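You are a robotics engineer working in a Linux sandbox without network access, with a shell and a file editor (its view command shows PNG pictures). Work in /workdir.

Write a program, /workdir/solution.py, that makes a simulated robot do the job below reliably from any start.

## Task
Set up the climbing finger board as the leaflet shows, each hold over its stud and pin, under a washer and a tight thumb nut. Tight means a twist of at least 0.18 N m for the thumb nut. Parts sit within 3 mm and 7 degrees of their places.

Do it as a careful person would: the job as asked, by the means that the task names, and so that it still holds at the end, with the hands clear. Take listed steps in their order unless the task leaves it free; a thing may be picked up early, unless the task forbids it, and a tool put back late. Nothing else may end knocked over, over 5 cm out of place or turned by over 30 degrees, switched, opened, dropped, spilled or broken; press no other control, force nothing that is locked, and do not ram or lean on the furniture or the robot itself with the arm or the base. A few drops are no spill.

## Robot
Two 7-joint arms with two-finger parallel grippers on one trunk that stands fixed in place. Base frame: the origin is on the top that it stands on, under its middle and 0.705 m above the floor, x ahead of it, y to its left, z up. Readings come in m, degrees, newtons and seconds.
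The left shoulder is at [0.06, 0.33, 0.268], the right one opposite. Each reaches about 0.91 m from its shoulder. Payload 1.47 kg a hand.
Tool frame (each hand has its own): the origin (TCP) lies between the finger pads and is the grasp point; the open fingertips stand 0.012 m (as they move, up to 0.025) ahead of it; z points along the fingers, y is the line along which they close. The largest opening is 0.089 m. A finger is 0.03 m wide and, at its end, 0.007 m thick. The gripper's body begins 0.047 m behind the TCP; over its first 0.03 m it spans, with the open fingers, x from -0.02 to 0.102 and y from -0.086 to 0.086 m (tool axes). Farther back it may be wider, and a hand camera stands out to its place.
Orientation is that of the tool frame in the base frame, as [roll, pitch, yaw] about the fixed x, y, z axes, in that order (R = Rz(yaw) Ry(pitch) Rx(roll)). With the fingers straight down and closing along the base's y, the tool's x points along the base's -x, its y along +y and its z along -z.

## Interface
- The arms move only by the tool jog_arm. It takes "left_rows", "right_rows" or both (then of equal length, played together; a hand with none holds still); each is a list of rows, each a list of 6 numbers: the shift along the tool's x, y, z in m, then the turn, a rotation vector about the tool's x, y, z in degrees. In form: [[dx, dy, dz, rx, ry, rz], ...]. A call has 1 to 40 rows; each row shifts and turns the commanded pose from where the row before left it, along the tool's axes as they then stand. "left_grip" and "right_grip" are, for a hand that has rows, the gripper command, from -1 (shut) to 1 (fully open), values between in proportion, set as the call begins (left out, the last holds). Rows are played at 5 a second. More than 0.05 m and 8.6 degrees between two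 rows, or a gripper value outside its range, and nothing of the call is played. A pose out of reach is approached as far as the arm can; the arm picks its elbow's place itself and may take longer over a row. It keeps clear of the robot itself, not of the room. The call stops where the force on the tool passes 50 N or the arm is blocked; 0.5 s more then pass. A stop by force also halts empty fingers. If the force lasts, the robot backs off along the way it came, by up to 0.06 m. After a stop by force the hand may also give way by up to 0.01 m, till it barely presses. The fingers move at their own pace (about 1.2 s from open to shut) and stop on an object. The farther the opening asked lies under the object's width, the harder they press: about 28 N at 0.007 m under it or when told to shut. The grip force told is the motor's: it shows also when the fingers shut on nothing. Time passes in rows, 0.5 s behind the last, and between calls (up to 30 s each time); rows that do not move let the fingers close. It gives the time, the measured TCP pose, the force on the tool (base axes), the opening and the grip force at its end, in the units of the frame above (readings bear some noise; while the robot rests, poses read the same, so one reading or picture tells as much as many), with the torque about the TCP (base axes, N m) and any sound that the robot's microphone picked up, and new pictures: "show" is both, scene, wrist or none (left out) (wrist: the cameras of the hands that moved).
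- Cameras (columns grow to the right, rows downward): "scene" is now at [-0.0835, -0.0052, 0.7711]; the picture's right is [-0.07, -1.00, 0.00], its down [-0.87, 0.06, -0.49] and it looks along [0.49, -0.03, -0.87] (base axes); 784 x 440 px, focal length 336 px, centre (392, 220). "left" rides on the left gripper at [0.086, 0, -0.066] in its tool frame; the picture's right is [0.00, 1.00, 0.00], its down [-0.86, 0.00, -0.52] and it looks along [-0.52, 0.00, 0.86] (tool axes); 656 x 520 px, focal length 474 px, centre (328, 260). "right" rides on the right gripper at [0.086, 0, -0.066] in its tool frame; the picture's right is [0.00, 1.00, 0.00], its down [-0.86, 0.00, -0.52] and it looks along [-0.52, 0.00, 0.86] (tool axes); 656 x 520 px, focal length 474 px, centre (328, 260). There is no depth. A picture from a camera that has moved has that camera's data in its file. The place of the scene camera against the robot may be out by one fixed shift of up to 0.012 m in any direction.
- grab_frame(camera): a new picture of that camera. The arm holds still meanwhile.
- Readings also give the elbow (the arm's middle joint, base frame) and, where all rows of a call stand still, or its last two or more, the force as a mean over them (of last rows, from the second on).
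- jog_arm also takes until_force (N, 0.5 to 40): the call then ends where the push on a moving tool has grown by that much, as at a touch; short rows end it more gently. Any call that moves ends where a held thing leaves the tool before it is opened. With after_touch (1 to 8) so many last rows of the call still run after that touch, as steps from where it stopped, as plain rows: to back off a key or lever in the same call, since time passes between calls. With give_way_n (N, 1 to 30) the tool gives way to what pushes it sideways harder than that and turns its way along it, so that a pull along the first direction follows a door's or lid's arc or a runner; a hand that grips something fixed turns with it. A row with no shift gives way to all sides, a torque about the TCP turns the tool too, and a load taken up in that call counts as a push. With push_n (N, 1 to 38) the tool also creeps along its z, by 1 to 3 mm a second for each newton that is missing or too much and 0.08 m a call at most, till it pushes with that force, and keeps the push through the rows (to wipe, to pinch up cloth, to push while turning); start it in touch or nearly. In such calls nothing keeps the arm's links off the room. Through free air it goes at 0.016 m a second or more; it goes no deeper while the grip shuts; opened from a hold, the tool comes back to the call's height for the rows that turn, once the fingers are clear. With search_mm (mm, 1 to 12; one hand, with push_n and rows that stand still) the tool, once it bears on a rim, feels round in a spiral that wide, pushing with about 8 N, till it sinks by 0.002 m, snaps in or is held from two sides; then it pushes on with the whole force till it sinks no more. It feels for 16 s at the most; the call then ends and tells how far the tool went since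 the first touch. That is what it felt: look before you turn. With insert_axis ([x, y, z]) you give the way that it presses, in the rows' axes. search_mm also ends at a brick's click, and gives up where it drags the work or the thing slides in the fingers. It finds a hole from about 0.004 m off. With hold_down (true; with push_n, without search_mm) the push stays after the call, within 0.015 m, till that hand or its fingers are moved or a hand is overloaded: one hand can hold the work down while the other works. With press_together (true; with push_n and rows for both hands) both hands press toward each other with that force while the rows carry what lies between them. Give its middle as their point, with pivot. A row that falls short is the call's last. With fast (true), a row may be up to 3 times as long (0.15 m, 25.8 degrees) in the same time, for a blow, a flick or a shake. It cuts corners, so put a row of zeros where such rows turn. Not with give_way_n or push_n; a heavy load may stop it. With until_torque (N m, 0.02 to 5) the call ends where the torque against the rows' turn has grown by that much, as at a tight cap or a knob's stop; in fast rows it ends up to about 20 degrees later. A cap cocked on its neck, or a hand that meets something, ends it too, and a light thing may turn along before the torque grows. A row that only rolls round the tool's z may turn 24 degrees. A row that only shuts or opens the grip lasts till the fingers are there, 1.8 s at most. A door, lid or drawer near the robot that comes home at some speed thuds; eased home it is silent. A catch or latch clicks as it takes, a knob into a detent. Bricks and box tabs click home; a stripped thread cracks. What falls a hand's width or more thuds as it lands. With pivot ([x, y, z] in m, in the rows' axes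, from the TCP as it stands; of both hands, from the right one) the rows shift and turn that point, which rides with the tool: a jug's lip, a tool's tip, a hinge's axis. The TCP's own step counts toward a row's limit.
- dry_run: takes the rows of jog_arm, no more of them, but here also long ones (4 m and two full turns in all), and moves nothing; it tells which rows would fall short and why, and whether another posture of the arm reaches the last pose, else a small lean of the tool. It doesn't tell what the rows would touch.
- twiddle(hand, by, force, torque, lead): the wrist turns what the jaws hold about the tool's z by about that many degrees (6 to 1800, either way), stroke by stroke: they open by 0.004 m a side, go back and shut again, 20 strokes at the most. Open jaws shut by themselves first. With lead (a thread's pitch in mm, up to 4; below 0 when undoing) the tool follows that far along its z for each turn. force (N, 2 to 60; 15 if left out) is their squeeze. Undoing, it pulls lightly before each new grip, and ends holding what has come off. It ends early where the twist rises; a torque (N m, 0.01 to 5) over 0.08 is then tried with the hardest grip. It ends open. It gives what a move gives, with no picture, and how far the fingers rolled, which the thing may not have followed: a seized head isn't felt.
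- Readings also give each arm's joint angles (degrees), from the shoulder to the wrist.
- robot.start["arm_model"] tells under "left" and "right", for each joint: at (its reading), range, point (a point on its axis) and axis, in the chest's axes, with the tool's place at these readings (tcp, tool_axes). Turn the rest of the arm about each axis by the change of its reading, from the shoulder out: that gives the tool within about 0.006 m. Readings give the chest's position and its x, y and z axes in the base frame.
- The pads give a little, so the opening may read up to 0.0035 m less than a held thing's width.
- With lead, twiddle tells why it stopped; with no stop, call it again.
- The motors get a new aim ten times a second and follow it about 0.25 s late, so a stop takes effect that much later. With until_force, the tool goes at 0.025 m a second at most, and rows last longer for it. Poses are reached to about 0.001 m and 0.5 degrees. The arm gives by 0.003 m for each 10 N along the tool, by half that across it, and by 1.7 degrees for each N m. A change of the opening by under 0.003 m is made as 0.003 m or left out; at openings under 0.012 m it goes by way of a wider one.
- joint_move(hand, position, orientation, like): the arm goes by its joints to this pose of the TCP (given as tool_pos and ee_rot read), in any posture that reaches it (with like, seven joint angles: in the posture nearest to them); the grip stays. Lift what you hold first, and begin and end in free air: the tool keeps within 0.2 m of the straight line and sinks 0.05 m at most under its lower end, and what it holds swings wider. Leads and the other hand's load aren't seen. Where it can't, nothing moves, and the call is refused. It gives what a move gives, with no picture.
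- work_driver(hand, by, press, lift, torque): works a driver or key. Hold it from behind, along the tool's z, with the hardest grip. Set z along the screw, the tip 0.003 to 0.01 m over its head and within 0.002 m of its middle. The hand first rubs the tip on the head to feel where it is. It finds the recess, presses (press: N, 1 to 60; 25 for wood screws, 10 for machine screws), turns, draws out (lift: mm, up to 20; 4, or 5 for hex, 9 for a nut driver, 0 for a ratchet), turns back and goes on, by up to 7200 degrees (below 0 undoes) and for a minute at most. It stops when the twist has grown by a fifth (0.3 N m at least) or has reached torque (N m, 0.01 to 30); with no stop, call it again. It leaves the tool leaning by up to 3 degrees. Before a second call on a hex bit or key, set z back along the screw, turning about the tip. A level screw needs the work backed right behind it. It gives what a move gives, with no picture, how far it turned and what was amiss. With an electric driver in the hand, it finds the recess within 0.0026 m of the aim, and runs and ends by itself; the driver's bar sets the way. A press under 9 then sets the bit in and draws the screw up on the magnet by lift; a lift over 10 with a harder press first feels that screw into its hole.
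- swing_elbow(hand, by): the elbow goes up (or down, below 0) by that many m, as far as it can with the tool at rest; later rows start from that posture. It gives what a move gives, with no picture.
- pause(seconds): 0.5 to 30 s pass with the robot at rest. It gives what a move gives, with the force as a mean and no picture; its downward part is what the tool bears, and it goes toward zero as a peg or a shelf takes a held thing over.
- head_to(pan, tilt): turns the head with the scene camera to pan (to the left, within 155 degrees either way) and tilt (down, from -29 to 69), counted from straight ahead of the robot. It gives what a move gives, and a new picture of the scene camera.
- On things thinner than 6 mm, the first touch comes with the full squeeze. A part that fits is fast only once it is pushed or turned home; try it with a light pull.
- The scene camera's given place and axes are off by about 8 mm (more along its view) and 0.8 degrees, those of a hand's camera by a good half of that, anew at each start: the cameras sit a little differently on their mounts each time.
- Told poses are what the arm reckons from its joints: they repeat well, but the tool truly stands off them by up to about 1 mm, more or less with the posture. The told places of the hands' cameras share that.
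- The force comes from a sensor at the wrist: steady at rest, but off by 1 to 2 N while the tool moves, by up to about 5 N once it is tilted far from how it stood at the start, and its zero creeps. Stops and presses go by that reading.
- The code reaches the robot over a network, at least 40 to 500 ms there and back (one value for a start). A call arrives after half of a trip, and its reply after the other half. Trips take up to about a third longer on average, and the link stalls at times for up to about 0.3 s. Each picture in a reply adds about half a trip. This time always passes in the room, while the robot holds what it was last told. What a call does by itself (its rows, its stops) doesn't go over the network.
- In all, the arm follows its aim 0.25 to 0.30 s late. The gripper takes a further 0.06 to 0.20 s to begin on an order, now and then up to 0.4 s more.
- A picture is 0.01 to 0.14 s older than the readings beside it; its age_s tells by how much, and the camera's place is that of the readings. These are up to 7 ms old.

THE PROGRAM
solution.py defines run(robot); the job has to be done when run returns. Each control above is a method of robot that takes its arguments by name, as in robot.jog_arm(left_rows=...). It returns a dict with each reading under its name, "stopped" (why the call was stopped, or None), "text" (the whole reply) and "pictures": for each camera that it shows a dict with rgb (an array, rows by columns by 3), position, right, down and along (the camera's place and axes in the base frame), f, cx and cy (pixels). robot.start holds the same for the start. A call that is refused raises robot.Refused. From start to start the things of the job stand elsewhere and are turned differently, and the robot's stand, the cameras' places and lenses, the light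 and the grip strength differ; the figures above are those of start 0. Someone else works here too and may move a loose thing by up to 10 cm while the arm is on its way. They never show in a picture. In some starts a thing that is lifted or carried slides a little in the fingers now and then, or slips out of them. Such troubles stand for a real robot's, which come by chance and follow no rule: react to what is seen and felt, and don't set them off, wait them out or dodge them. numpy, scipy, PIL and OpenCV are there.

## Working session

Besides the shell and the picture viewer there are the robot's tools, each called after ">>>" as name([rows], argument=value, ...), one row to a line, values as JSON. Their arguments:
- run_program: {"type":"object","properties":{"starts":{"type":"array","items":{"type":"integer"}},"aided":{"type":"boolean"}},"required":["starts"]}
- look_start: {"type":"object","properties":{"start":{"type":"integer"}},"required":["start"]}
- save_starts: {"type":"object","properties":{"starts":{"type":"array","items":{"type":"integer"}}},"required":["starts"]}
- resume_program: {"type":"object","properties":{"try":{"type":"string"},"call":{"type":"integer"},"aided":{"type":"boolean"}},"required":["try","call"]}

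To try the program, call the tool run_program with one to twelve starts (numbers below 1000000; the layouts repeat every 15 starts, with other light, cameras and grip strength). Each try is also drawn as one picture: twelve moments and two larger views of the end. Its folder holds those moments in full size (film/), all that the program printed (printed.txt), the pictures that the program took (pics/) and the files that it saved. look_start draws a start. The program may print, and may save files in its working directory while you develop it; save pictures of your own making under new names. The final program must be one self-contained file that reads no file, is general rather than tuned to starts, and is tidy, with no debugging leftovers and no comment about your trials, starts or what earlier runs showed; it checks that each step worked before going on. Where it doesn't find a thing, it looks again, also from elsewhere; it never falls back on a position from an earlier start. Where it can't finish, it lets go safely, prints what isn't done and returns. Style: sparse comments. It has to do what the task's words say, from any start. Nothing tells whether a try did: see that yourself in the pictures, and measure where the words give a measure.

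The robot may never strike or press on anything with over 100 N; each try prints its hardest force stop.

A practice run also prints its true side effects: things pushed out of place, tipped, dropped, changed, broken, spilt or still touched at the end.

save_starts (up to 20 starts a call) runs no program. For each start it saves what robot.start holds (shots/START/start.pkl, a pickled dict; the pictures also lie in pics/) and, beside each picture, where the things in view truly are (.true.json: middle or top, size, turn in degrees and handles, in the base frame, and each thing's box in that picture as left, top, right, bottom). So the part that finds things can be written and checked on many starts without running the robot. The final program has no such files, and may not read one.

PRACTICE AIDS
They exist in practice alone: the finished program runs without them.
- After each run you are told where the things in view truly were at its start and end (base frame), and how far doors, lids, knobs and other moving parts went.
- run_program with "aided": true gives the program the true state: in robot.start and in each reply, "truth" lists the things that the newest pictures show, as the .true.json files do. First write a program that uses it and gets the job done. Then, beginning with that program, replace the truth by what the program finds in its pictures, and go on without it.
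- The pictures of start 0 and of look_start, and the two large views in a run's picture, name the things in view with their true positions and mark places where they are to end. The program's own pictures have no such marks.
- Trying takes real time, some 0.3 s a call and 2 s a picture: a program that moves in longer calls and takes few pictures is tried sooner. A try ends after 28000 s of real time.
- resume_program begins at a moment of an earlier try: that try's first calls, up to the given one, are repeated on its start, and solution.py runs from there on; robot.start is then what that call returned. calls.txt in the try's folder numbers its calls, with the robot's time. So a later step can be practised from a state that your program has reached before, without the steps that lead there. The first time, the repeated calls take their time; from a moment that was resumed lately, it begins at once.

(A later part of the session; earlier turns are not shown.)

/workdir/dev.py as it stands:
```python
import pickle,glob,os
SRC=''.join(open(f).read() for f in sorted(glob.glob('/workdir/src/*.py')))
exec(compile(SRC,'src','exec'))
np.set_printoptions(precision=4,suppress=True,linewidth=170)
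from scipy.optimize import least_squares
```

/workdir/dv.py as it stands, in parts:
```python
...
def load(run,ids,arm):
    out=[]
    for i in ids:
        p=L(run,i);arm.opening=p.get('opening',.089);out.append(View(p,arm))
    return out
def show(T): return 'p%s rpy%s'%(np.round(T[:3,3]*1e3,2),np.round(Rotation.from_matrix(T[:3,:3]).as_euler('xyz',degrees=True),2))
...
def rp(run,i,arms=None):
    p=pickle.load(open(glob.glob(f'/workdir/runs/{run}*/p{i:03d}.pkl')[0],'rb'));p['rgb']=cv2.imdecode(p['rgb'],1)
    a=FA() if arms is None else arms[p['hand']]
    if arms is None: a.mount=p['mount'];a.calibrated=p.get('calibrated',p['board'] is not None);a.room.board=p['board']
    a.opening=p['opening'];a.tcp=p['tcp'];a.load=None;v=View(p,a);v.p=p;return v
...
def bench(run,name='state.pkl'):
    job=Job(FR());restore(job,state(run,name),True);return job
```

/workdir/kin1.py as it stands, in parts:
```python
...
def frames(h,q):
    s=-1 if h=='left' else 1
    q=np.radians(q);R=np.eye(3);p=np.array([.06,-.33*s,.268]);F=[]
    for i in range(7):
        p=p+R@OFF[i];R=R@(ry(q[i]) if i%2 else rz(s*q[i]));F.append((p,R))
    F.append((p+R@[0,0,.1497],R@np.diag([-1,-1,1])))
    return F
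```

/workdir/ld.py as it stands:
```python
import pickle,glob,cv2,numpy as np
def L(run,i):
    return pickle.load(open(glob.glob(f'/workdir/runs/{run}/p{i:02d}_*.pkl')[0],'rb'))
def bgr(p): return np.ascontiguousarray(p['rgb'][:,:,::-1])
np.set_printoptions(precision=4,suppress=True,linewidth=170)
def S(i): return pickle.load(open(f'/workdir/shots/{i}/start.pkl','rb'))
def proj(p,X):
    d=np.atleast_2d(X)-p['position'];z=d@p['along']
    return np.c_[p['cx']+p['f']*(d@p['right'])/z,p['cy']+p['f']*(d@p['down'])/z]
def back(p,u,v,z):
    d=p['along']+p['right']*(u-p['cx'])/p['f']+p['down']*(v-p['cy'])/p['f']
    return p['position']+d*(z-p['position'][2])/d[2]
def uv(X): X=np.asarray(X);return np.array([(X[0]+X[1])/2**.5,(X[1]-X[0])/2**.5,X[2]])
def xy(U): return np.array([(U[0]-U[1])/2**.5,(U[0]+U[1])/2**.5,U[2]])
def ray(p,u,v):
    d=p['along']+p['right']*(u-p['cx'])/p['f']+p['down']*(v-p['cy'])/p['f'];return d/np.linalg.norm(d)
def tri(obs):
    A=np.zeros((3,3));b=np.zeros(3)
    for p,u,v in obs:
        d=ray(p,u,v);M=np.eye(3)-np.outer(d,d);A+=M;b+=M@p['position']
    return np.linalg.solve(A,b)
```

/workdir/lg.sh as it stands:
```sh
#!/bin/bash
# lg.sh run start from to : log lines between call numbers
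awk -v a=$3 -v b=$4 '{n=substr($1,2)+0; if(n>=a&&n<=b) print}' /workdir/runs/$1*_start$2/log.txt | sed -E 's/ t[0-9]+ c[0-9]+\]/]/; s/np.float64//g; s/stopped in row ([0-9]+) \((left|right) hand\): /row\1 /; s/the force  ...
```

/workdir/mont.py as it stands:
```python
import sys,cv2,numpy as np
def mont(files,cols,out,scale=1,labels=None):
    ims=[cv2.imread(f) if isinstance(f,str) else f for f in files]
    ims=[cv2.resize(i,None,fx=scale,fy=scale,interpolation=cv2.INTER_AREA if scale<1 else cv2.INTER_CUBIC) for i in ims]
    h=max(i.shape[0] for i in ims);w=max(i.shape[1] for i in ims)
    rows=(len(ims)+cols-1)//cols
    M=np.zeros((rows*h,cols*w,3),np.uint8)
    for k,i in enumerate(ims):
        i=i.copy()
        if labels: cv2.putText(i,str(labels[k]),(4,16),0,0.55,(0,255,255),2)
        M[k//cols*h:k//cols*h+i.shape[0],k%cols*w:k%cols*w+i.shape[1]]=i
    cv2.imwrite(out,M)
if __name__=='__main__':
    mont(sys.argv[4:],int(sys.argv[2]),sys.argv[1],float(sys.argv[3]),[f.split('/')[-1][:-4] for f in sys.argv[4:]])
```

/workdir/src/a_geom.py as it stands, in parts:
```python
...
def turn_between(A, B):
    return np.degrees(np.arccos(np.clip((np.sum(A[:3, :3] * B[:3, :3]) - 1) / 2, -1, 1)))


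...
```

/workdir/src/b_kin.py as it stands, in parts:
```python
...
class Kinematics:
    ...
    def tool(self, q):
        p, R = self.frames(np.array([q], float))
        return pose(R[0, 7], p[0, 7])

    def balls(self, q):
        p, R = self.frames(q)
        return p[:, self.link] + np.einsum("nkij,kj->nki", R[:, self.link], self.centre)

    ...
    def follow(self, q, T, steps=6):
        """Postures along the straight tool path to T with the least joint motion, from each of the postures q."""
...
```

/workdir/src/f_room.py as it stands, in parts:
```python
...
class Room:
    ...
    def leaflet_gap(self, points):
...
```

View /workdir/runs/022_start45/film.png

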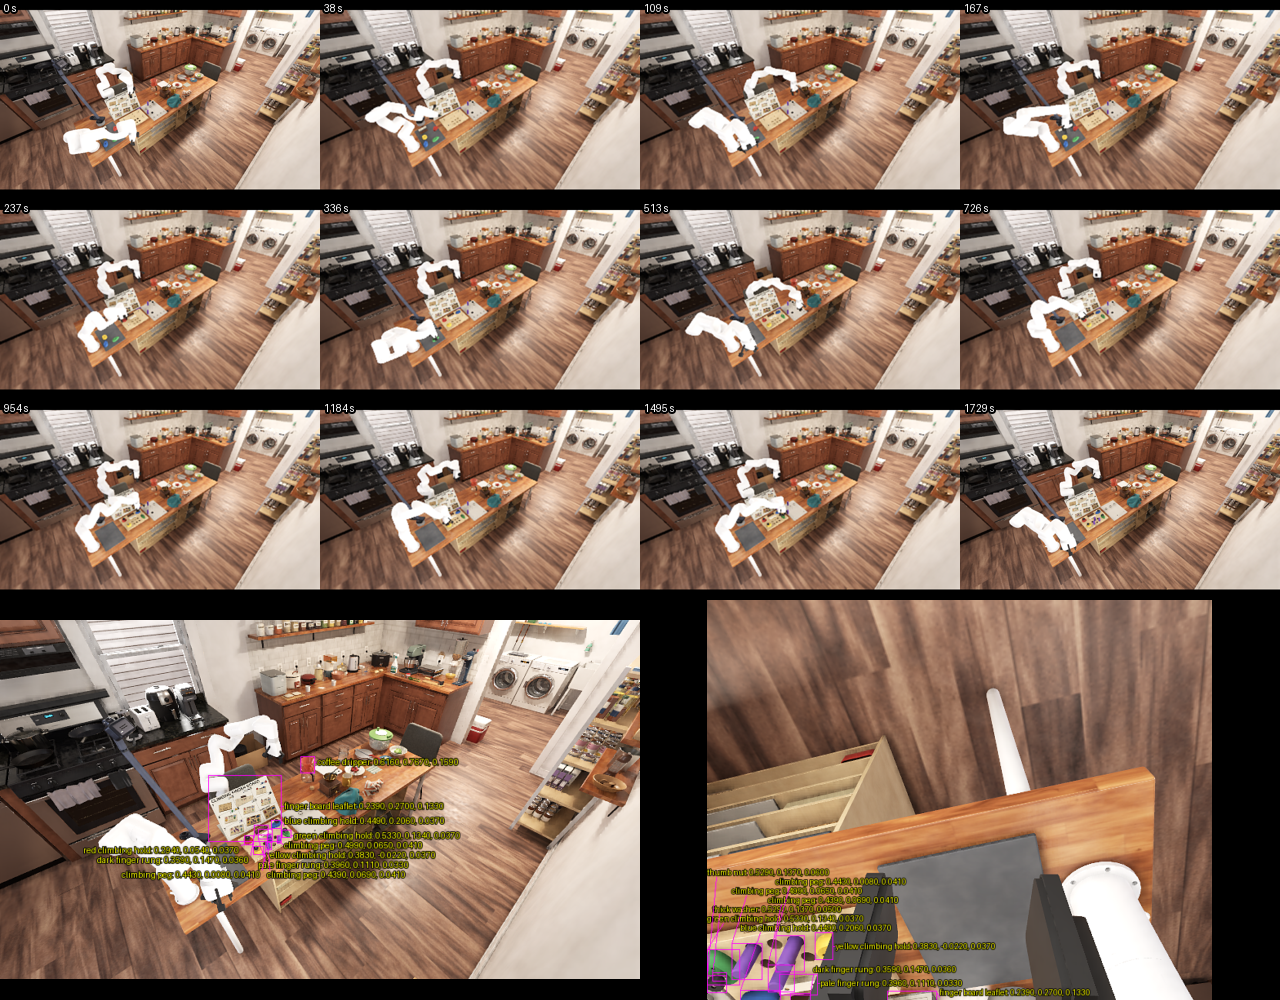

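```bash
cd /workdir && ./lg.sh 022 47 555 585 260; echo; ./lg.sh 022 49 520 550 260; echo; ./lg.sh 022 50 445 500 260
```

```text
[555 p107] track thumb nut p[823.9 223.4 8.0] r[10.9 49.3 -31.5] sc 0.93 h 0.99 seen 1.00 last 0.92 moved 2.1 turn 1.8
[556 p107] left swing_elbow {'by': 0.03} | None | left hand out of reach, approached as far as the arm can: row 1 F [ 0.8 -1.2 -0.1] z131.5
[557 p107] hemmed [ 171.7 -60.6 -142. 59.4 -57.1 51.8 5.1] gap 27.3 z 119.6
[558 p107] left swing_elbow {'by': 0.03} | None | left hand out of reach, approached as far as the arm can: row 1 F [ 0.5 -1.6 -0.2] z118.3
[559 p107] hemmed [ 171.7 -60.5 -143.7 61.2 -56.3 48.8 5.6] gap 27.3 z 106.3
[560 p107] left swing_elbow {'by': 0.03} | None | left hand out of reach, approached as far as the arm can: row 1 F [ 0.6 -1.5 0.1] z106.8
[561 p107] hemmed [ 172.2 -61.3 -144.8 61.8 -56.4 47.4 6. ] gap 24.8 z 92.1
[562 p107] left swing_elbow {'by': 0.03} | None | left hand out of reach, approached as far as the arm can: row 1 F [ 0.4 -1.4 -0.1] z92.2
[563 p107] hemmed [ 172.6 -61.7 -146.2 62.4 -55.6 45.7 6.3] gap 23.7 z 79.7
[564 p107] left swing_elbow {'by': 0.03} | None | left hand out of reach, approached as far as the arm can: row 1 F [ 0.4 -1.2 -0.1] z80.0
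[565 p107] hemmed [ 173.2 -62.3 -147.7 63.2 -55.9 43.5 7.6] gap 22.3 z 66.7
[566 p108] track thumb nut p[824.3 223.6 8.2] r[8.8 47.7 -32.6] sc 0.79 h 0.96 seen 1.00 last 0.93 moved 0.7 turn 2.1
[567 p108] left swing_elbow {'by': 0.03} | None | left hand out of reach, approached as far as the arm can: row 1 F [ 0.5 -1.2 -0.2] z66.5
[568 p108] hemmed [ 170.5 -62.9 -144.3 64.2 -57.4 42.9 7.7] gap 14.1 z 67.1
[569 p108] left swing_elbow {'by': 0.03} | None | left hand out of reach, approached as far as the arm can: row 1 F [ 0.1 -1.3 -0.1] z67.6
[570 p108] hemmed [ 170.3 -64.1 -144.3 63.6 -58.5 42. 8.2] gap 8.4 z 58.4
[571 p108] left swing_elbow {'by': 0.03} | None | left hand out of reach, approached as far as the arm can: row 1 F [ 0.2 -1.6 -0.5] z58.0
[572 p108] hemmed [ 170.1 -65.6 -144. 62.9 -59.6 41.6 8.4] gap 1.6 z 48.0
[573 p108] left swing_elbow {'by': 0.03} | None | left hand out of reach, approached as far as the arm can: row 1 F [ 0.3 -1.2 0.1] z47.5
[574 p108] left jog_arm {'until_force': 6} | None | the left forearm leant on something, up to 6 N F [ 0.4 -1.1 -0.2] z37.5
[574 p108] hemmed [ 170.9 -66.5 -145.5 62. -58.9 41.1 8.2] gap -0.2 z 37.5
[575 p108] closed 28.8 of 28.4 F [ 0.3 -1.1 -0.2] p[-0.6 -0.3 -0.1] r[0.1 -0.2 0.1]
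[576 p108] left swing_elbow {'by': 0.03} | None | left hand out of reach, approached as far as the arm can: row 1 F [-0.1 -1.2 0.5] z37.7
[577 p108] left jog_arm {'until_force': 6} | None | the left forearm leant on something, up to 4 N F [ 0.4 -1.1 -0.4] z47.3
[577 p108] hemmed [ 169.8 -66. -142.9 62.5 -61. 42.8 8.8] gap -0.4 z 47.3
[578 p108] left swing_elbow {'by': 0.03} | None | left hand out of reach, approached as far as the arm can: row 1 F [ 0.6 -1.2 -0.2] z47.1
[579 p108] hemmed [ 169.2 -65. -141.8 63.3 -61.3 43.7 9.1] gap 2.5 z 57.1
[580 p108] left swing_elbow {'by': 0.03} | None | left hand out of reach, approached as far as the arm can: row 1 F [ 0. -1.3 -0.6] z56.8
[581 p108] hemmed [ 168.8 -64. -140.5 63.9 -61.7 44.8 9.3] gap 6.3 z 68.1
[581 p108] lifted [ 0. 0.2 -0.4]
[582 p108] left swing_elbow {'by': 0.03} | None | left hand out of reach, approached as far as the arm can: row 1 F [ 0.3 -1.2 0. ] z67.9
[583 p108] hemmed [ 171.3 -60.9 -146.1 64.5 -54.7 43.1 6.9] gap 24.5 z 80.1
[584 p108] left swing_elbow {'by': 0.03} | None | left hand out of reach, approached as far as the arm can: row 1 F [ 0.2 -1.5 -0.1] z80.7
[585 p108] hemmed [ 173. -58.7 -149.4 65. -50.1 42.5 5. ] gap 32.9 z 92.2

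[523 p107] track thumb nut p[791.9 172.1 14.7] r[-97.2 -72.8 -130.1] sc 0.82 h 0.82 seen 1.00 last 0.81 moved 0.9 turn 4.3
[524 p107] left swing_elbow {'by': 0.03} | None | left hand out of reach, approached as far as the arm can: row 1 F [-0.1 -0.4 0.5] z119.1
[525 p107] hemmed [ 173.4 -56.1 -152.6 64.4 -13.3 46.2 -33.6] gap 36.6 z 104.5
[526 p107] left swing_elbow {'by': 0.03} | None | left hand out of reach, approached as far as the arm can: row 1 F [ 0. -0.3 0.4] z105.0
[527 p107] hemmed [ 171.8 -58.9 -148.7 63. -19.6 47.1 -30.6] gap 34.1 z 91.2
[528 p107] left swing_elbow {'by': 0.03} | None | left hand out of reach, approached as far as the arm can: row 1 F [-0.1 -0.1 0.5] z91.4
[529 p107] hemmed [ 173.3 -59.7 -150.7 62.7 -19.2 46.5 -30.5] gap 31.6 z 77.1
[530 p107] left swing_elbow {'by': 0.03} | None | left hand out of reach, approached as far as the arm can: row 1 F [-0.3 -0.2 0.7] z77.3
[531 p107] hemmed [ 172.3 -62.7 -146.9 60.6 -25.9 48.1 -26.8] gap 18.5 z 63.8
[532 p108] track thumb nut p[792.1 171.9 14.9] r[-98.3 -73.6 -129.0] sc 0.79 h 0.79 seen 1.00 last 0.77 moved 0.3 turn 0.9
[533 p108] left swing_elbow {'by': 0.03} | None | left hand out of reach, approached as far as the arm can: row 1 F [-0.1 -0.2 0.7] z63.8
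[534 p108] hemmed [ 173.7 -62.3 -150. 59.8 -20.6 48.2 -29.8] gap 23.1 z 63.5
[535 p108] left swing_elbow {'by': 0.03} | None | left hand out of reach, approached as far as the arm can: row 1 F [-0.1 -0.3 0.7] z64.1
[536 p108] hemmed [ 171. -65.4 -144. 59. -28.2 48.7 -26.9] gap 4.9 z 52.5
[537 p108] left swing_elbow {'by': 0.03} | None | left hand out of reach, approached as far as the arm can: row 1 F [0. 0. 0.4] z53.0
[538 p108] hemmed [ 170.9 -66.4 -144. 58.9 -28.9 48. -26.8] gap 0.8 z 42.5
[539 p108] left swing_elbow {'by': 0.03} | None | left hand out of reach, approached as far as the arm can: row 1 F [-0.2 -0.1 0.1] z43.4
[540 p108] left jog_arm {'until_force': 6} | None | the left forearm leant on something, up to 6 N F [-0.3 -0.2 0.8] z30.9
[540 p108] hemmed [ 171.1 -67.7 -143.8 58.6 -30.2 47.2 -26.3] gap -3.0 z 30.9
[541 p108] closed 28.8 of 28.4 F [0. 0.1 1.7] p[0.2 -0.1 0.7] r[-0.2 0.2 -0.0]
[542 p108] left swing_elbow {'by': 0.03} | None | left hand out of reach, approached as far as the arm can: row 1 F [-0.3 -0.7 1.7] z31.3
[543 p108] hemmed [ 170.4 -67.1 -142.6 58.7 -30.4 48.3 -26.2] gap -2.6 z 40.7
[544 p108] left swing_elbow {'by': 0.03} | None | left hand out of reach, approached as far as the arm can: row 1 F [-0.2 -0.5 0.5] z41.0
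[545 p108] hemmed [ 170. -66.2 -141.7 58.6 -30.8 49.5 -26. ] gap -0.1 z 52.6
[546 p108] left swing_elbow {'by': 0.03} | None | left hand out of reach, approached as far as the arm can: row 1 F [-0.4 -0.1 0.4] z52.3
[547 p108] hemmed [ 169.4 -65.9 -140. 58.1 -32. 51.1 -25.4] gap 0.2 z 62.9
[547 p108] lifted [-0.1 0.1 -0.2]
[548 p108] left swing_elbow {'by': 0.03} | None | left hand out of reach, approached as far as the arm can: row 1 F [ 0. -0.2 0.8] z62.7
[549 p108] hemmed [ 171.5 -63.2 -144.8 58.5 -25.8 51. -27.7] gap 14.9 z 75.2
[550 p108] left swing_elbow {'by': 0.03} | None | left hand out of reach, approached as far as the arm can: row 1 F [-0.1 -0.2 0.4] z75.6

[446 p96] board p[416.3 94.5 0.0] r[-0.1 -0.1 45.0] sc 0.80 seen 0.49
[447 p96] straddle right [ 42.4 50.6 18.8 67.5 -16.4 64.2 -57.7] p[457.0 213.2 87.6] r[179.7 0.2 119.5] [ 0.73 0.97 -0. ]
[448 p96] right twiddle {'by': 600} | None | fingers rolled: 600.0 strokes: 5 F [ 0.1 0.3 -0.1] z86.3
[448 p96] turned 600 of 2113 [ 45.8 49. 12.7 69.4 -11.1 62.1 0.2] gap 41.0 p[457.0 211.5 86.3] r[179.7 -0.6 59.2]
[449 p96] right twiddle {'by': 600} | None | fingers rolled: 600.0 strokes: 5 F [ 0. 0.2 -0.4] z85.2
[449 p96] turned 1200 of 2113 [52. 48.5 3.2 69.5 -3.4 61.6 56.7] gap 41.0 p[456.7 211.5 85.2] r[-179.9 -0.8 -1.0]
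[450 p96] right twiddle {'by': 600} | None | fingers rolled: 600.0 strokes: 5 F [ 0.2 0.5 -0.5] z83.7
[450 p96] turned 1800 of 2113 [ 58.6 49.4 -7.3 68.2 5.4 62.8 112.6] gap 41.0 p[456.8 211.4 83.7] r[-179.8 -0.7 -61.3]
[451 p96] right twiddle {'by': 600} | TIGHT | fingers rolled: 374.0 strokes: 4 stopped: ~ F [ 0.3 0.4 -0.3] z83.0
[452 p96] right twiddle {'by': 120} | TIGHT | fingers rolled: 17.0 strokes: 2 stopped: ~ F [ 0.6 0.3 -0.5] z82.7
[452 p96] turned 2191 of 2113 [ 60.8 50.1 -11.1 67.5 8.7 63.7 134. ] gap 41.0 p[457.0 210.6 82.7] r[-179.9 -0.9 -84.3]
[456 p98] board p[416.4 93.0 0.1] r[-0.1 0.0 45.2] sc 0.72 seen 0.27
[456 p98] seen_at thumb nut p[0.3 -0.2 -0.0] r[1.2 -1.3 24.5] sc 0.82 h 0.85 seen 1.00
[456 p98] STEP 12
[457 p98] PLAN thumb nut True left cost 3.3 p[785.1 363.8 31.9] r[178.6 -16.2 38.3] -> p[378.2 -27.5 90.5] r[179.9 -30.0 30.0] open 42
[460 p99] track thumb nut p[780.1 359.4 2.0] r[-4.3 13.8 21.5] sc 0.96 h 0.99 seen 1.00 last 0.96 moved 0.4 turn 1.3
[462 p100] track thumb nut p[778.6 358.8 2.2] r[-4.3 20.1 21.7] sc 0.82 h 0.98 seen 1.00 last 0.76 moved 0.8 turn 6.3
[463 p100] left jog_arm {'until_force': 6} | row7 the arm was blocked (forearm on something outside)| the left forearm leant on something, up to 54 N hardest press of base, trunk or arm so far: 52 N stops so far: 1 ~ F [-0.4 -0.2 0.9] z69.0
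[463 p100] TROUBLE the left arm fell short: row7 the arm was blocked (forearm on something outside)
[471 p103] look_around [0.78 0.36 0.01] 3 [] 17
[471 p103] PLAN thumb nut True left cost 4.1 p[781.8 361.9 32.4] r[-178.4 26.6 -141.0] -> p[374.5 -27.3 90.1] r[-179.9 40.0 -180.0] open 42
[474 p104] track thumb nut p[779.6 358.4 1.9] r[-5.0 12.5 22.3] sc 0.84 h 0.94 seen 1.00 last 0.85 moved 1.1 turn 0.3
[476 p105] track thumb nut p[779.5 358.5 1.7] r[-4.9 13.6 22.0] sc 0.76 h 0.91 seen 1.00 last 0.65 moved 0.2 turn 1.1
[478 p105] closed 28.8 of 28.4 F [-0.5 0. 1.5] p[-0.0 0.0 -0.7] r[-0.2 0.1 0.1]
[479 p105] lifted [-0.1 0.2 -0.1]
[484 p106] in hand thumb nut [-0.4 -0.09 -0.09] [-0.55 -0.54 -0.06] sc 0.80 h 0.80 seen 0.65 open 28.8
[484 p106] in hand thumb nut [-0.1 -0.09 -0.15] [-0.66 -0.55 -0.06] sc 0.83 h 0.83 seen 0.64 open 28.8
[484 p106] board p[415.0 93.1 0.1] r[0.0 -0.0 45.0] sc 0.78 seen 0.51
[485 p106] aimed p[-0.1 0.3 0.2] r[-0.0 -0.3 0.3]
[487 p106] left jog_arm {'until_force': 5} | row8 TOUCH | hardest press of base, trunk or arm so far: 52 N stops so far: 1 ~ F [-0.7 -0.3 1.8] z90.6
[487 p106] left -0.1 F [-0.7 -0.3 1.8] p[376.5 -26.7 59.4] r[0.0 -0.3 -14.9]
[491 p108] board p[415.0 93.0 0.2] r[0.0 0.0 45.0] sc 0.86 seen 0.53
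[491 p108] seen_at thumb nut p[-0.7 1.2 -0.0] r[0.2 0.2 0.3] sc 0.74 h 0.76 seen 1.00
[495 p109] board p[417.3 93.6 -0.1] r[0.0 -0.0 44.8] sc 0.84 seen 0.28
[496 p109] straddle right [ 89.7 10.3 -46.1 133.6 11.5 39.9 -55.1] p[378.4 -26.6 88.2] r[180.0 0.2 90.3] [ 3.22 0.27 -0. ]
[497 p109] right twiddle {'by': 600} | None | hardest press of base, trunk or arm so far: 52 N stops so far: 1 fingers rolled: 600.0 strokes: 4 F [ 0.4 0. -0.3] z87.2
[497 p109] turned 600 of 2263 [110.2 18. -67. 133.3 25.3 42. 175.3] gap 41.0 p[377.9 -26.6 87.2] r[179.8 0.3 -150.2]
[498 p109] right twiddle {'by': 600} | None | hardest press of base, trunk or arm so far: 52 N stops so far: 1 fingers rolled: 600.0 strokes: 5 F [ 0.4 -0.3 -0.4] z85.3
[498 p109] turned 1200 of 2263 [ 74.2 8.3 -30.5 134.5 6.3 38.1 69.4] gap 41.0 p[377.9 -26.8 85.3] r[-179.7 -0.4 -30.3]
[499 p109] right twiddle {'by': 600} | None | hardest press of base, trunk or arm so far: 52 N stops so far: 1 fingers rolled: 600.0 strokes: 5 F [ 0.4 0.2 -0.5] z83.0
[499 p109] turned 1800 of 2263 [ 51.8 7.5 -8. 134.6 1. 37.7 133.1] gap 41.0 p[377.5 -26.8 83.0] r[-179.5 -0.1 -90.0]
[500 p109] right twiddle {'by': 600} | TIGHT | hardest press of base, trunk or arm so far: 52 N stops so far: 1 fingers rolled: 336.0 strokes: 5 stopped: ~ F [ 0.4 0.1 -0.7] z81.7
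```

```bash
cd /workdir && cat dv.py; cat ldstate.py; cat t.py; ls runs/022_start47 | head -30; sed -n 570,580p runs/022_start47/calls.txt | cut -c1-300
```

```text
exec(open('/workdir/dev.py').read())
from ld import L,S,uv,xy
from mont import mont
import time,sys
class FA:
    def __init__(s): s.mount=MOUNT.copy();s.opening=.089;s.calibrated=False;s.room=Room();s.tcp=np.eye(4)
def load(run,ids,arm):
    out=[]
    for i in ids:
        p=L(run,i);arm.opening=p.get('opening',.089);out.append(View(p,arm))
    return out
def show(T): return 'p%s rpy%s'%(np.round(T[:3,3]*1e3,2),np.round(Rotation.from_matrix(T[:3,:3]).as_euler('xyz',degrees=True),2))
def overlay(view,items,zoom=1,box=None,gamma=1):
    im=np.ascontiguousarray(view.rgb[:,:,::-1]);o=np.zeros(2)
    if gamma!=1: im=(255*(im/255.)**gamma).astype(np.uint8)
    if box is not None:
        c=view.project(box[0]) if len(box[0])==3 else np.array(box[0]);o=np.round(c-np.array(box[1:])/2)
        im=cv2.warpAffine(im,np.array([[1,0,-o[0]],[0,1,-o[1]]]),tuple(box[1:]))
    im=cv2.resize(im,None,fx=zoom,fy=zoom,interpolation=cv2.INTER_CUBIC)
    for shape,T in items:
        for P,N,k in shape.edges(apply(inv(T),view.eye),(5 if zoom>2 else 4)/view.scale(apply(T,shape.middle))):
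            if not len(P): continue
            px=view.project(apply(T,P))
            for p,ok in zip(px,view.shows(px)):
                q=(p-o+.5)*zoom-.5
                if np.abs(q).max()<5000: cv2.circle(im,tuple(np.round(q*8).astype(int)),8 if zoom>1.5 else 4,(255,255,0) if ok else (255,0,255),-1,cv2.LINE_AA,3)
    return im
B0=flat_pose(.416,.093,0,45)
def calib(run,ids):
    arm=FA();V=load(run,ids,arm)
    f=fit(BOARD,B0,V,(5,5,1,.1,.1,2),reaches=(20,14,10,6,4,2.5,2,2),calibrate=True);arm.calibrated=True
    for v in V: v.covered=None
    return arm,f,V
def grid(im,low,step,every=20):
    im=np.ascontiguousarray(np.nan_to_num(im)[::-1,:,::-1].astype(np.uint8));h,w=im.shape[:2]
    for g in range(-600,700,every):
        x=int(round((g*MM-low[0])/step));y=h-1-int(round((g*MM-low[1])/step))
        cv2.line(im,(x,0),(x,8),(0,0,255));cv2.putText(im,str(g),(x,18),0,.33,(255,0,0));cv2.line(im,(0,y),(8,y),(0,0,255));cv2.putText(im,str(g),(9,y),0,.33,(255,0,0))
    return im
def mosaic(V,plane,low,high,step):
    st=[]
    for v in V:
        im,ok=v.flattened(plane,low,high,step);im[~ok]=np.nan;st.append(im)
    import warnings;warnings.simplefilter('ignore')
    return grid(np.nanmedian(st,0),low,step)
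def rp(run,i,arms=None):
    p=pickle.load(open(glob.glob(f'/workdir/runs/{run}*/p{i:03d}.pkl')[0],'rb'));p['rgb']=cv2.imdecode(p['rgb'],1)
    a=FA() if arms is None else arms[p['hand']]
    if arms is None: a.mount=p['mount'];a.calibrated=p.get('calibrated',p['board'] is not None);a.room.board=p['board']
    a.opening=p['opening'];a.tcp=p['tcp'];a.load=None;v=View(p,a);v.p=p;return v
def state(run,name='state.pkl'): return pickle.load(open(glob.glob(f'/workdir/runs/{run}*/{name}')[0],'rb'))
BY={s.name:s for s in STOCK}
def pics(run,ids,out='v/a.png',cols=5,scale=.5,items=None):
    ims=[]
    for i in ids:
        v=rp(run,i);ims.append(overlay(v,items) if items else v.rgb[:,:,::-1].copy())
    mont(ims,cols,out,scale,list(ids))
class FR:
    class Refused(Exception): pass
    def __init__(s,i=4): s.start=S(i)
exec(open('/workdir/ldstate.py').read())
def note(*a): pass
def bench(run,name='state.pkl'):
    job=Job(FR());restore(job,state(run,name),True);return job
def restore(job,d,poses=False):
    r=job.room;by={s.name:s for s in [*STOCK,MAT,TRAY]}
    r.leaflet=d['leaflet'];r.parts=[]
    if 'trays' in d: r.trays=[(by[n],T) for n,T in d['trays']]
    else: r.trays=[(TRAY if any(np.allclose(p['back'],s['back']) for p in d['posts']) else MAT,inv(s['back'])) for s in d['slabs'][1:]]
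    r.set_board(d['arms'][0][1])
    for n,T,pl in d['parts']: p=Part(by[n],T);p.placed=pl;r.parts.append(p)
    for a,(m,b,q) in zip(job.arms,d['arms']):
        a.mount,a.calibrated=m,True
        if poses: a.q=q;a.tcp=a.kin.tool(q)
        a.fence()
    job.steps=[(by[n],T) for n,T in d['steps']]
    job.done={k:r.parts[i] for k,i in d.get('done',{}).items()}
    for p,x in zip(r.parts,d.get('doubted',[])): p.doubted=x
from dv import *
import time,sys
import dv
dv.note=lambda *a:None
RUNS={i:'013_start%d'%i for i in (0,5,8,9,10,11,12,13,14)};RUNS.update({i:'012_start%d'%i for i in (1,2,3,4,6,7)})
def park(a):
    q=a.best_posture(pose(hand_down(0),a.kin.shoulder+(0.36,0.18*np.sign(a.kin.shoulder[1]),0.1)))[0]
    if q is not None: a.q=q;a.tcp=a.kin.tool(q)
Arm.park=park
def flatten(job,p,T):
    if p.shape.reversible and T[2,2]<0: T=T@p.shape.half_turn(0)
    if angle_between(T[:3,2],UP)<(20 if p.shape is WASHER else 9 if p.shape.reversible else 4):
        T=pose(swing(T[:3,2],UP)@T[:3,:3],apply(T,p.shape.middle))@pose(p=-p.shape.middle)
    p.move(job.room.settled(p.shape,T))
def play(job,steps):
    out=[]
    for shape,target in steps:
        if not job.loose(shape): continue
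        for n in range(5):
            t=time.time()
            try: plan=job.choose(shape,target)
            except Lost as e: out.append(f'!!NONE {shape.name} {[p.middle.round(3) for p in job.loose(shape)]}');job.room.parts.remove(job.loose(shape)[0]);break
            part,arm=plan.part,plan.arm;T=part.pose@plan.tool;G=plan.goal@plan.tool;sh=part.shape
            out.append(('' if plan.mounts else 'ASIDE%s '%(plan.goal[:3,3]*100).round())+f'{sh.name.split()[-1][0] if sh.round else sh.name[:3]}{arm.hand[0].upper()} {plan.cost:.1f}'+(f' s{angle_between(T[:3,2],-UP):.0f}/{angle_between(G[:3,2],-UP):.0f}' if min(-T[2,2],-G[2,2])<.99 else '')+(f' {time.time()-t:.0f}s' if time.time()-t>2 else ''))
            for k,X in enumerate((T,G)):
                if k: arm.load,arm.grip=part,inv(plan.tool)
                q=arm.best_posture(arm.raised(X,arm.load,arm.grip),[X])[0];t=time.time()
                try: w=arm.route(q);out[-1]+=f' w{len(w)}'*(len(w)>3)+f' rt{time.time()-t:.0f}'*(time.time()-t>2)
                except Trouble: out[-1]+=f' !!NOWAY{k}'
                arm.q=q;arm.tcp=arm.kin.tool(q)
            arm.load=None
            if shape is NUT and plan.mounts:
                r=job.arms[0];r.other.park();part.move(shifted(job.room.board@target,UP*NUT_START))
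                c=min(r.best_posture(r.raised(part.pose@p.tool(0,0,6.5)),[part.pose@p.tool(0,0,6.5)@pose(turn(2,x)) for x in (0,60,120,180,210)])[1] for p in pinches(NUT)[:12]);out[-1]+=f' screw{c:.1f}'
            if plan.mounts: part.move(job.room.board@target);part.placed=True;break
            T=plan.goal
            if angle_between(T[:3,2],UP)<50: T=pose(swing(T[:3,2],UP)@T[:3,:3],apply(T,sh.middle))@pose(p=-sh.middle);T[2,3]=apply(plan.goal,sh.points)[:,2].min()-.0005
            part.move(T)
    return out
if __name__=='__main__':
  for s in map(int,sys.argv[1:]):
    job=bench(RUNS[s]);t0=time.time()
    for p in job.room.parts: flatten(job,p,p.pose)
    print(s,' | '.join(play(job,job.steps)),round(time.time()-t0),flush=True)
calls.txt
film
film.png
log.txt
p000.pkl
p001.pkl
p002.pkl
p003.pkl
p004.pkl
p005.pkl
p006.pkl
p007.pkl
p008.pkl
p009.pkl
p010.pkl
p011.pkl
p012.pkl
p013.pkl
p014.pkl
p015.pkl
p016.pkl
p017.pkl
p018.pkl
p019.pkl
p020.pkl
p021.pkl
p022.pkl
p023.pkl
p024.pkl
p025.pkl
570 1387.1 s jog_arm
571 1388.2 s swing_elbow
572 1389.7 s jog_arm
573 1390.8 s swing_elbow
574 1392.3 s jog_arm
575 1394.0 s jog_arm
576 1395.1 s swing_elbow
577 1396.6 s jog_arm
578 1397.7 s swing_elbow
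579 1399.2 s jog_arm
580 1400.3 s swing_elbow
```

```bash
cd /workdir && cat > t11.py <<'EOF'
from dv import *
job=bench('022_start50','state12.pkl')
arm=job.arms[1]
print(show(job.room.leaflet), arm.kin.limits)
for i in (99,100,101):
    v=rp('022_start50',i);q=v.p['q'];print(i,v.p['hand'],q,show(v.p['tcp']))
    if v.p['hand']=='left':
        B=arm.kin.balls(q[None])[0];g=job.room.leaflet_gap(B)-arm.kin.radius
        for l in range(1,8): 
            m=arm.kin.link==l
            if m.any(): k=np.argmin(np.where(m,g,9));print('  link',l,'gap %.1f'%(g[k]*1e3),B[k],'minz',(B[m,2]-arm.kin.radius[m]).min())
        print(arm.kin.frames(q[None])[0][0])
EOF
python t11.py; ls runs/022_start50/film; grep -n "^46[0-9] " runs/022_start50/calls.txt
```

```text
p[308.09 201.86   0.41] rpy[ 0.   -0.   44.92] [[ -18.  175.]
 [-116.  118.]
 [-175.  175.]
 [  -3.  181.]
 [-175.  175.]
 [ -95.  178.]
 [-175.  175.]]
99 left [ 157.6  -60.4 -142.6   66.9  -51.3   54.5   60.9] p[785.3 364.3  55.5] rpy[179.4 -16.1  37.1]
  link 1 gap 47.4 [0.1405 0.3631 0.3173] minz 0.21790000000000004
  link 2 gap 61.9 [0.2233 0.3973 0.3682] minz 0.3161701989165989
  link 3 gap 27.5 [0.3247 0.4776 0.3315] minz 0.28447177587377426
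  link 4 gap 163.1 [0.532  0.3937 0.3476] minz 0.25354831063204447
  link 5 gap 250.4 [0.6556 0.3429 0.2778] minz 0.17232923346951468
  link 7 gap 273.6 [0.7351 0.4039 0.1102] minz 0.02974211659568536
[[0.0601 0.33   0.2679]
 [0.0601 0.33   0.2679]
 [0.2956 0.4271 0.4126]
 [0.3268 0.4055 0.3764]
 [0.6613 0.3563 0.2813]
 [0.6613 0.3563 0.2813]
 [0.7515 0.3398 0.199 ]
 [0.7854 0.3634 0.0551]]
100 left [ 136.7  -32.6 -129.8  104.1  -58.3   36.5   70.9] p[711.7 345.1 173.6] rpy[171.9 -28.2  33.8]
  link 1 gap 65.7 [0.0601 0.33   0.2679] minz 0.21790000000000004
  link 2 gap 155.5 [0.1397 0.405  0.4389] minz 0.386917836592451
  link 3 gap 156.3 [0.4293 0.3978 0.4455] minz 0.3975012774218566
  link 4 gap 162.2 [0.4233 0.3999 0.4495] minz 0.3503380001318001
  link 5 gap 189.4 [0.5348 0.3477 0.3625] minz 0.2764446100107923
  link 7 gap 234.3 [0.654  0.3895 0.2169] minz 0.14405902451465233
[[0.0601 0.33   0.2679]
 [0.0601 0.33   0.2679]
 [0.175  0.4383 0.5147]
 [0.2233 0.4283 0.4966]
 [0.5428 0.3588 0.3686]
 [0.5428 0.3588 0.3686]
 [0.6418 0.323  0.3046]
 [0.7118 0.3444 0.174 ]]
101 left [ 127.3  -28.  -136.4  118.2  -72.9    5.7   87. ] p[678.2 375.9 155.1] rpy[152.8 -31.1  43.1]
  link 1 gap 65.7 [0.0601 0.33   0.2679] minz 0.21790000000000004
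  link 2 gap 171.3 [0.1179 0.4058 0.4471] minz 0.39513836135036223
  link 3 gap 103.0 [0.3844 0.4537 0.4132] minz 0.3652378173526198
  link 4 gap 110.5 [0.4069 0.4629 0.4093] minz 0.2978046734167525
  link 5 gap 84.6 [0.4738 0.4306 0.3037] minz 0.23883956482517715
  link 7 gap 170.0 [0.5723 0.352  0.223 ] minz 0.11385791351073674
[[0.0601 0.33   0.2679]
 [0.0601 0.33   0.2679]
 [0.1435 0.4394 0.5266]
 [0.1926 0.4442 0.5088]
 [0.4828 0.44   0.3111]
 [0.4828 0.44   0.3111]
 [0.5812 0.3789 0.2689]
 [0.6781 0.376  0.1548]]
00_0s.png
01_43s.png
02_103s.png
03_164s.png
04_234s.png
05_323s.png
06_494s.png
07_718s.png
08_1005s.png
09_1205s.png
10_1461s.png
11_1641s.png
460:460 1018.9 s grab_frame
461:461 1022.2 s jog_arm
462:462 1022.3 s grab_frame
463:463 1025.0 s jog_arm
464:464 1026.2 s jog_arm
465:465 1027.8 s jog_arm
466:466 1029.7 s joint_move
467:467 1029.7 s grab_frame
468:468 1031.0 s jog_arm
469:469 1031.1 s grab_frame
```

View /workdir/runs/022_start50/film.png

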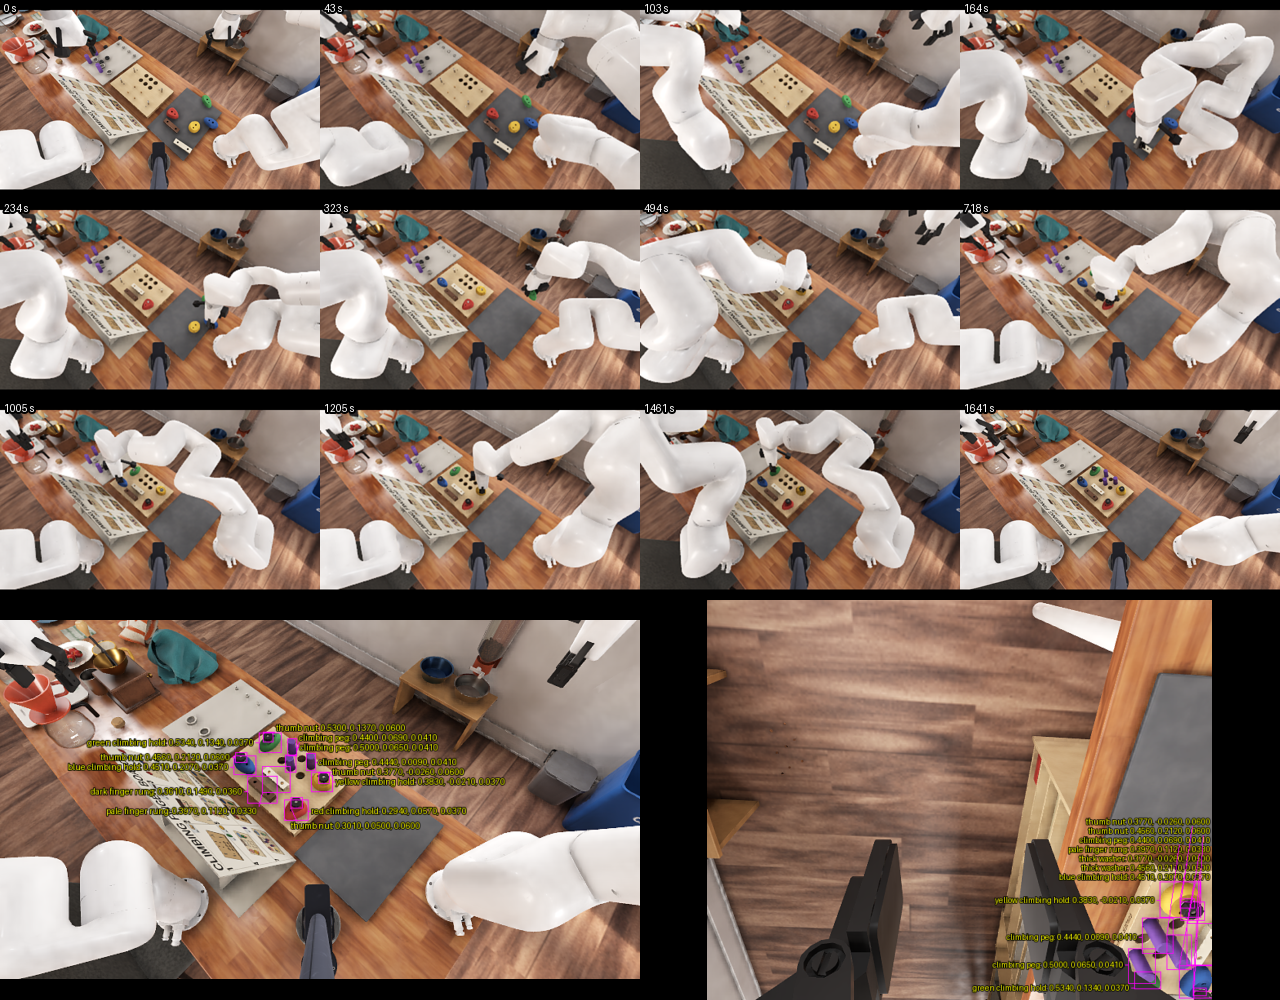

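```bash
cd /workdir && cat > t12.py <<'EOF'
from dv import *
import re
job=bench('022_start50','state12.pkl')
K={a.hand:a.kin for a in job.arms}
for k in K.values(): k.limits[0]=(-175,175)
def null(kin,q):
    p,R=kin.frames(q[None]);axes=np.stack([R[:, i, :, 1] if i % 2 else kin.sense * R[:, i, :, 2] for i in range(7)], 1)
    J=np.concatenate([np.cross(axes,p[:,7:]-p[:,:7]),axes],2)[0].T
    return np.linalg.svd(J)[2][-1]
out=[]
for d in sorted(glob.glob('runs/022*')+glob.glob('runs/018*')):
    calls=[l.split() for l in open(d+'/calls.txt') if l[0].isdigit()]
    g=[i for i,c in enumerate(calls) if c[3]=='grab_frame']
    P=[]
    for i in range(len(g)):
        try: p=pickle.load(open(f'{d}/p{i:03d}.pkl','rb'))
        except: break
        P.append({k:p[k] for k in('q','tcp','hand')})
    for i in range(len(P)-1):
        between=[c[3] for c in calls[g[i]+1:g[i+1]]]
        a,b=P[i],P[i+1]
        if between==['jog_arm'] and a['hand']==b['hand'] and turn_between(a['tcp'],b['tcp'])<8:
            kin=K[a['hand']];pred=kin.follow(a['q'][None],kin.tool(b['q']),10)[0,-1]
            n=null(kin,b['q']);n*=np.sign(n[0]);dt=float(calls[g[i]+1][1])-float(calls[g[i]][1])
            out.append((d[5:],i,a['hand'],a['q'],b['q'],pred,n,dt,(b['tcp']-a['tcp'])[2,3]))
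pickle.dump(out,open('drift2.pkl','wb'))
print(len(out))
np.set_printoptions(precision=1,suppress=True,linewidth=200)
for d,i,h,qa,qb,pred,n,dt,dz in out:
    if h=='left' and abs(qb[1])>48 and d.startswith('022'): print(d,i,qa,qb,'drift %.1f'%((qb-pred)@n),'n',n,'dt %.1f dz %.0f'%(dt,dz*1e3))
EOF
python t12.py
```

```text
446
022_start40 62 [134.  -50.3 -80.8 141.6 -56.   65.4  61.1] [133.3 -51.2 -78.8 141.1 -55.2  67.3  61. ] drift 1.0 n [ 0.2 -0.6 -0.  -0.1 -0.4  0.5  0.3] dt 1.1 dz 10
022_start40 70 [ 159.6  -52.9 -138.3   75.5  -36.5   45.1    2.4] [ 159.6  -58.4 -140.2   77.4  -41.3   38.     2.2] drift -1.7 n [ 0.3  0.2 -0.5  0.1  0.7 -0.2 -0.3] dt 3.6 dz -65
022_start40 76 [ 156.2  -54.7 -141.1   76.6  -33.8   31.4   -3.3] [ 158.4  -59.8 -145.5   77.   -37.9   24.1    1.6] drift -1.5 n [ 0.3  0.2 -0.5  0.1  0.7 -0.2 -0.4] dt 3.7 dz -63
022_start40 90 [ 131.1  -52.9 -105.7  100.8  -54.5   71.4   63. ] [ 133.2  -57.4 -111.3  103.   -59.7   65.    65.5] drift 0.2 n [ 0.2  0.5 -0.5  0.1  0.5 -0.4 -0.2] dt 3.7 dz -63
022_start40 98 [ 117.8  -55.5 -110.    90.2  -53.5   73.6   90.8] [ 119.   -59.6 -114.9   93.1  -58.5   67.    94.3] drift 0.1 n [ 0.2  0.4 -0.5  0.1  0.5 -0.4 -0.2] dt 3.5 dz -64
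022_start40 106 [ 149.   -54.4 -123.9   75.8  -44.9   72.8  148.3] [ 149.3  -59.1 -126.7   78.3  -48.6   66.5  150.4] drift -0.5 n [ 0.3  0.3 -0.6  0.1  0.6 -0.3 -0.2] dt 3.5 dz -63
022_start40 124 [ 155.8  -59.  -141.4   56.1  -25.    69.   122.3] [ 155.6  -59.4 -141.    56.7  -25.5   68.5  120.5] drift -0.2 n [ 0.3  0.2 -0.6  0.   0.6 -0.1 -0.2] dt 1.9 dz -7
022_start45 24 [  92.   -39.6  -95.9   95.3  -17.6   80.4 -125.2] [ 145.   -53.2 -113.9   56.6  -28.8   86.6 -107.7] drift -3.0 n [ 0.2  0.3 -0.7  0.   0.6 -0.2 -0.2] dt 2.1 dz 1
022_start45 90 [ 121.2  -44.5 -119.1   97.   -42.5   64.8  124.6] [ 123.7  -49.7 -124.    98.7  -47.6   58.7  127.9] drift -0.3 n [ 0.3  0.4 -0.5  0.1  0.5 -0.3 -0.3] dt 3.4 dz -64
022_start45 134 [ 136.6  -46.3 -141.5   92.1    7.1  100.5 -142.6] [ 138.   -54.4 -143.3   90.3    4.4   96.9 -143.3] drift -1.3 n [ 0.5  0.3 -0.6 -0.   0.4  0.  -0.4] dt 3.2 dz -60
022_start47 90 [ 153.6  -53.4 -129.4   72.8  -40.7   71.8   27.4] [ 153.5  -58.4 -131.3   75.5  -44.6   65.6   29.4] drift -1.4 n [ 0.3  0.3 -0.6  0.1  0.6 -0.3 -0.2] dt 3.5 dz -65
022_start47 114 [103.  -69.8 -84.9 120.3 -69.9  84.4 138.1] [102.6 -70.7 -85.7 121.3 -71.3  83.3 133.5] drift -0.5 n [ 0.1 -0.6  0.3 -0.  -0.4  0.6  0.2] dt 1.7 dz -9
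022_start47 119 [ 124.7  -57.9 -100.9  100.8  -59.5   75.   123.5] [ 125.5  -58.8 -102.   100.7  -60.4   74.3  122. ] drift 0.3 n [ 0.1  0.5 -0.4  0.1  0.5 -0.4 -0.2] dt 2.0 dz -11
022_start47 131 [ 141.6  -53.6 -126.    75.4  -43.3   72.    81. ] [ 141.6  -54.4 -126.2   75.8  -43.9   71.2   80.7] drift -0.2 n [ 0.3  0.3 -0.6  0.1  0.6 -0.3 -0.2] dt 1.8 dz -10
022_start49 82 [ 114.7  -44.9 -114.1  101.3  -45.2   65.3   -5.2] [ 117.2  -49.9 -119.4  103.3  -51.1   59.1   -2. ] drift -0.6 n [ 0.3  0.4 -0.5  0.1  0.5 -0.4 -0.3] dt 3.3 dz -62
022_start49 90 [ 155.8  -51.4 -126.8   78.8  -41.8   70.1   34.1] [ 156.4  -56.5 -129.1   80.8  -45.9   64.3   36.2] drift -1.3 n [ 0.3  0.3 -0.6  0.1  0.6 -0.3 -0.2] dt 3.4 dz -62
022_start49 98 [ 158.7  -50.7 -133.3   87.1  -51.5   33.3   11.3] [ 160.4  -57.8 -136.7   85.7  -55.3   27.6   14. ] drift -1.3 n [ 0.3  0.3 -0.5  0.1  0.6 -0.3 -0.3] dt 4.0 dz -65
022_start49 120 [ 97.8 -57.7 -85.9 129.  -61.7  73.2  95.7] [ 98.2 -58.3 -86.9 129.1 -62.8  72.7  92.8] drift -0.3 n [ 0.1 -0.6  0.2 -0.1 -0.4  0.5  0.2] dt 1.6 dz -7
022_start49 125 [ 128.   -53.7 -104.1  102.2  -55.3   71.6  101.6] [ 128.5  -54.5 -104.6  102.3  -56.4   71.2   98.7] drift 0.2 n [ 0.2  0.5 -0.5  0.1  0.5 -0.4 -0.2] dt 1.6 dz -7
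022_start49 130 [ 148.   -56.2 -120.6   75.7  -48.1   74.4   74.7] [ 147.6  -57.  -120.5   76.4  -49.    73.2   72.7] drift -0.1 n [ 0.2  0.4 -0.6  0.1  0.6 -0.3 -0.2] dt 2.4 dz -9
022_start50 90 [ 131.5  -62.4 -104.2   86.8  -60.9   79.2   86.5] [ 132.2  -66.5 -108.6   88.8  -65.    73.5   87.9] drift 0.4 n [ 0.2  0.5 -0.5  0.   0.5 -0.4 -0.2] dt 3.3 dz -60
022_start50 98 [ 158.9  -53.9 -144.6   66.3  -44.2   58.1   58.2] [ 157.6  -60.4 -142.6   66.9  -51.3   54.5   60.9] drift -6.9 n [ 0.3  0.2 -0.6  0.1  0.6 -0.3 -0.2] dt 3.3 dz -63
022_start50 103 [ 149.4  -53.9 -131.4   78.   -69.1   54.7 -105.1] [ 150.5  -59.4 -134.3   78.3  -74.7   50.5 -100.5] drift -1.5 n [ 0.3  0.3 -0.6  0.   0.5 -0.4 -0.1] dt 3.3 dz -64
022_start50 129 [ 144.8  -52.1 -134.5   71.6  -36.5   70.8  -36.7] [ 144.6  -52.6 -134.5   72.4  -37.2   69.6  -36.6] drift -0.3 n [ 0.3  0.3 -0.6  0.   0.6 -0.2 -0.2] dt 1.1 dz -8
022_start52 98 [ 145.1  -59.3 -127.1   62.3  -46.4   77.8   58.2] [ 142.2  -61.9 -128.4   70.6  -50.9   67.5   61.7] drift -0.9 n [ 0.3  0.3 -0.6  0.1  0.6 -0.3 -0.2] dt 3.4 dz -63
022_start52 114 [118.2 -61.3 -94.9 107.3 -63.6  77.8 125.9] [118.4 -61.7 -96.1 107.6 -64.3  76.6 127.7] drift 0.1 n [ 0.1  0.6 -0.4  0.   0.5 -0.5 -0.2] dt 1.2 dz -10
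022_start52 124 [ 152.   -52.3 -141.    69.8  -52.5  102.4  149.2] [ 151.2  -57.3 -141.4   70.8  -54.3   97.8  151.8] drift -1.1 n [ 0.3  0.2 -0.7  0.   0.5 -0.3 -0.2] dt 3.2 dz -57
022_start52 127 [ 137.9  -54.9 -115.6  108.4    0.6   57.    75.2] [ 136.   -52.  -112.3  107.9    2.3   60.    77. ] drift -0.1 n [ 0.2  0.5 -0.4 -0.   0.6  0.  -0.4] dt 1.9 dz 36
```

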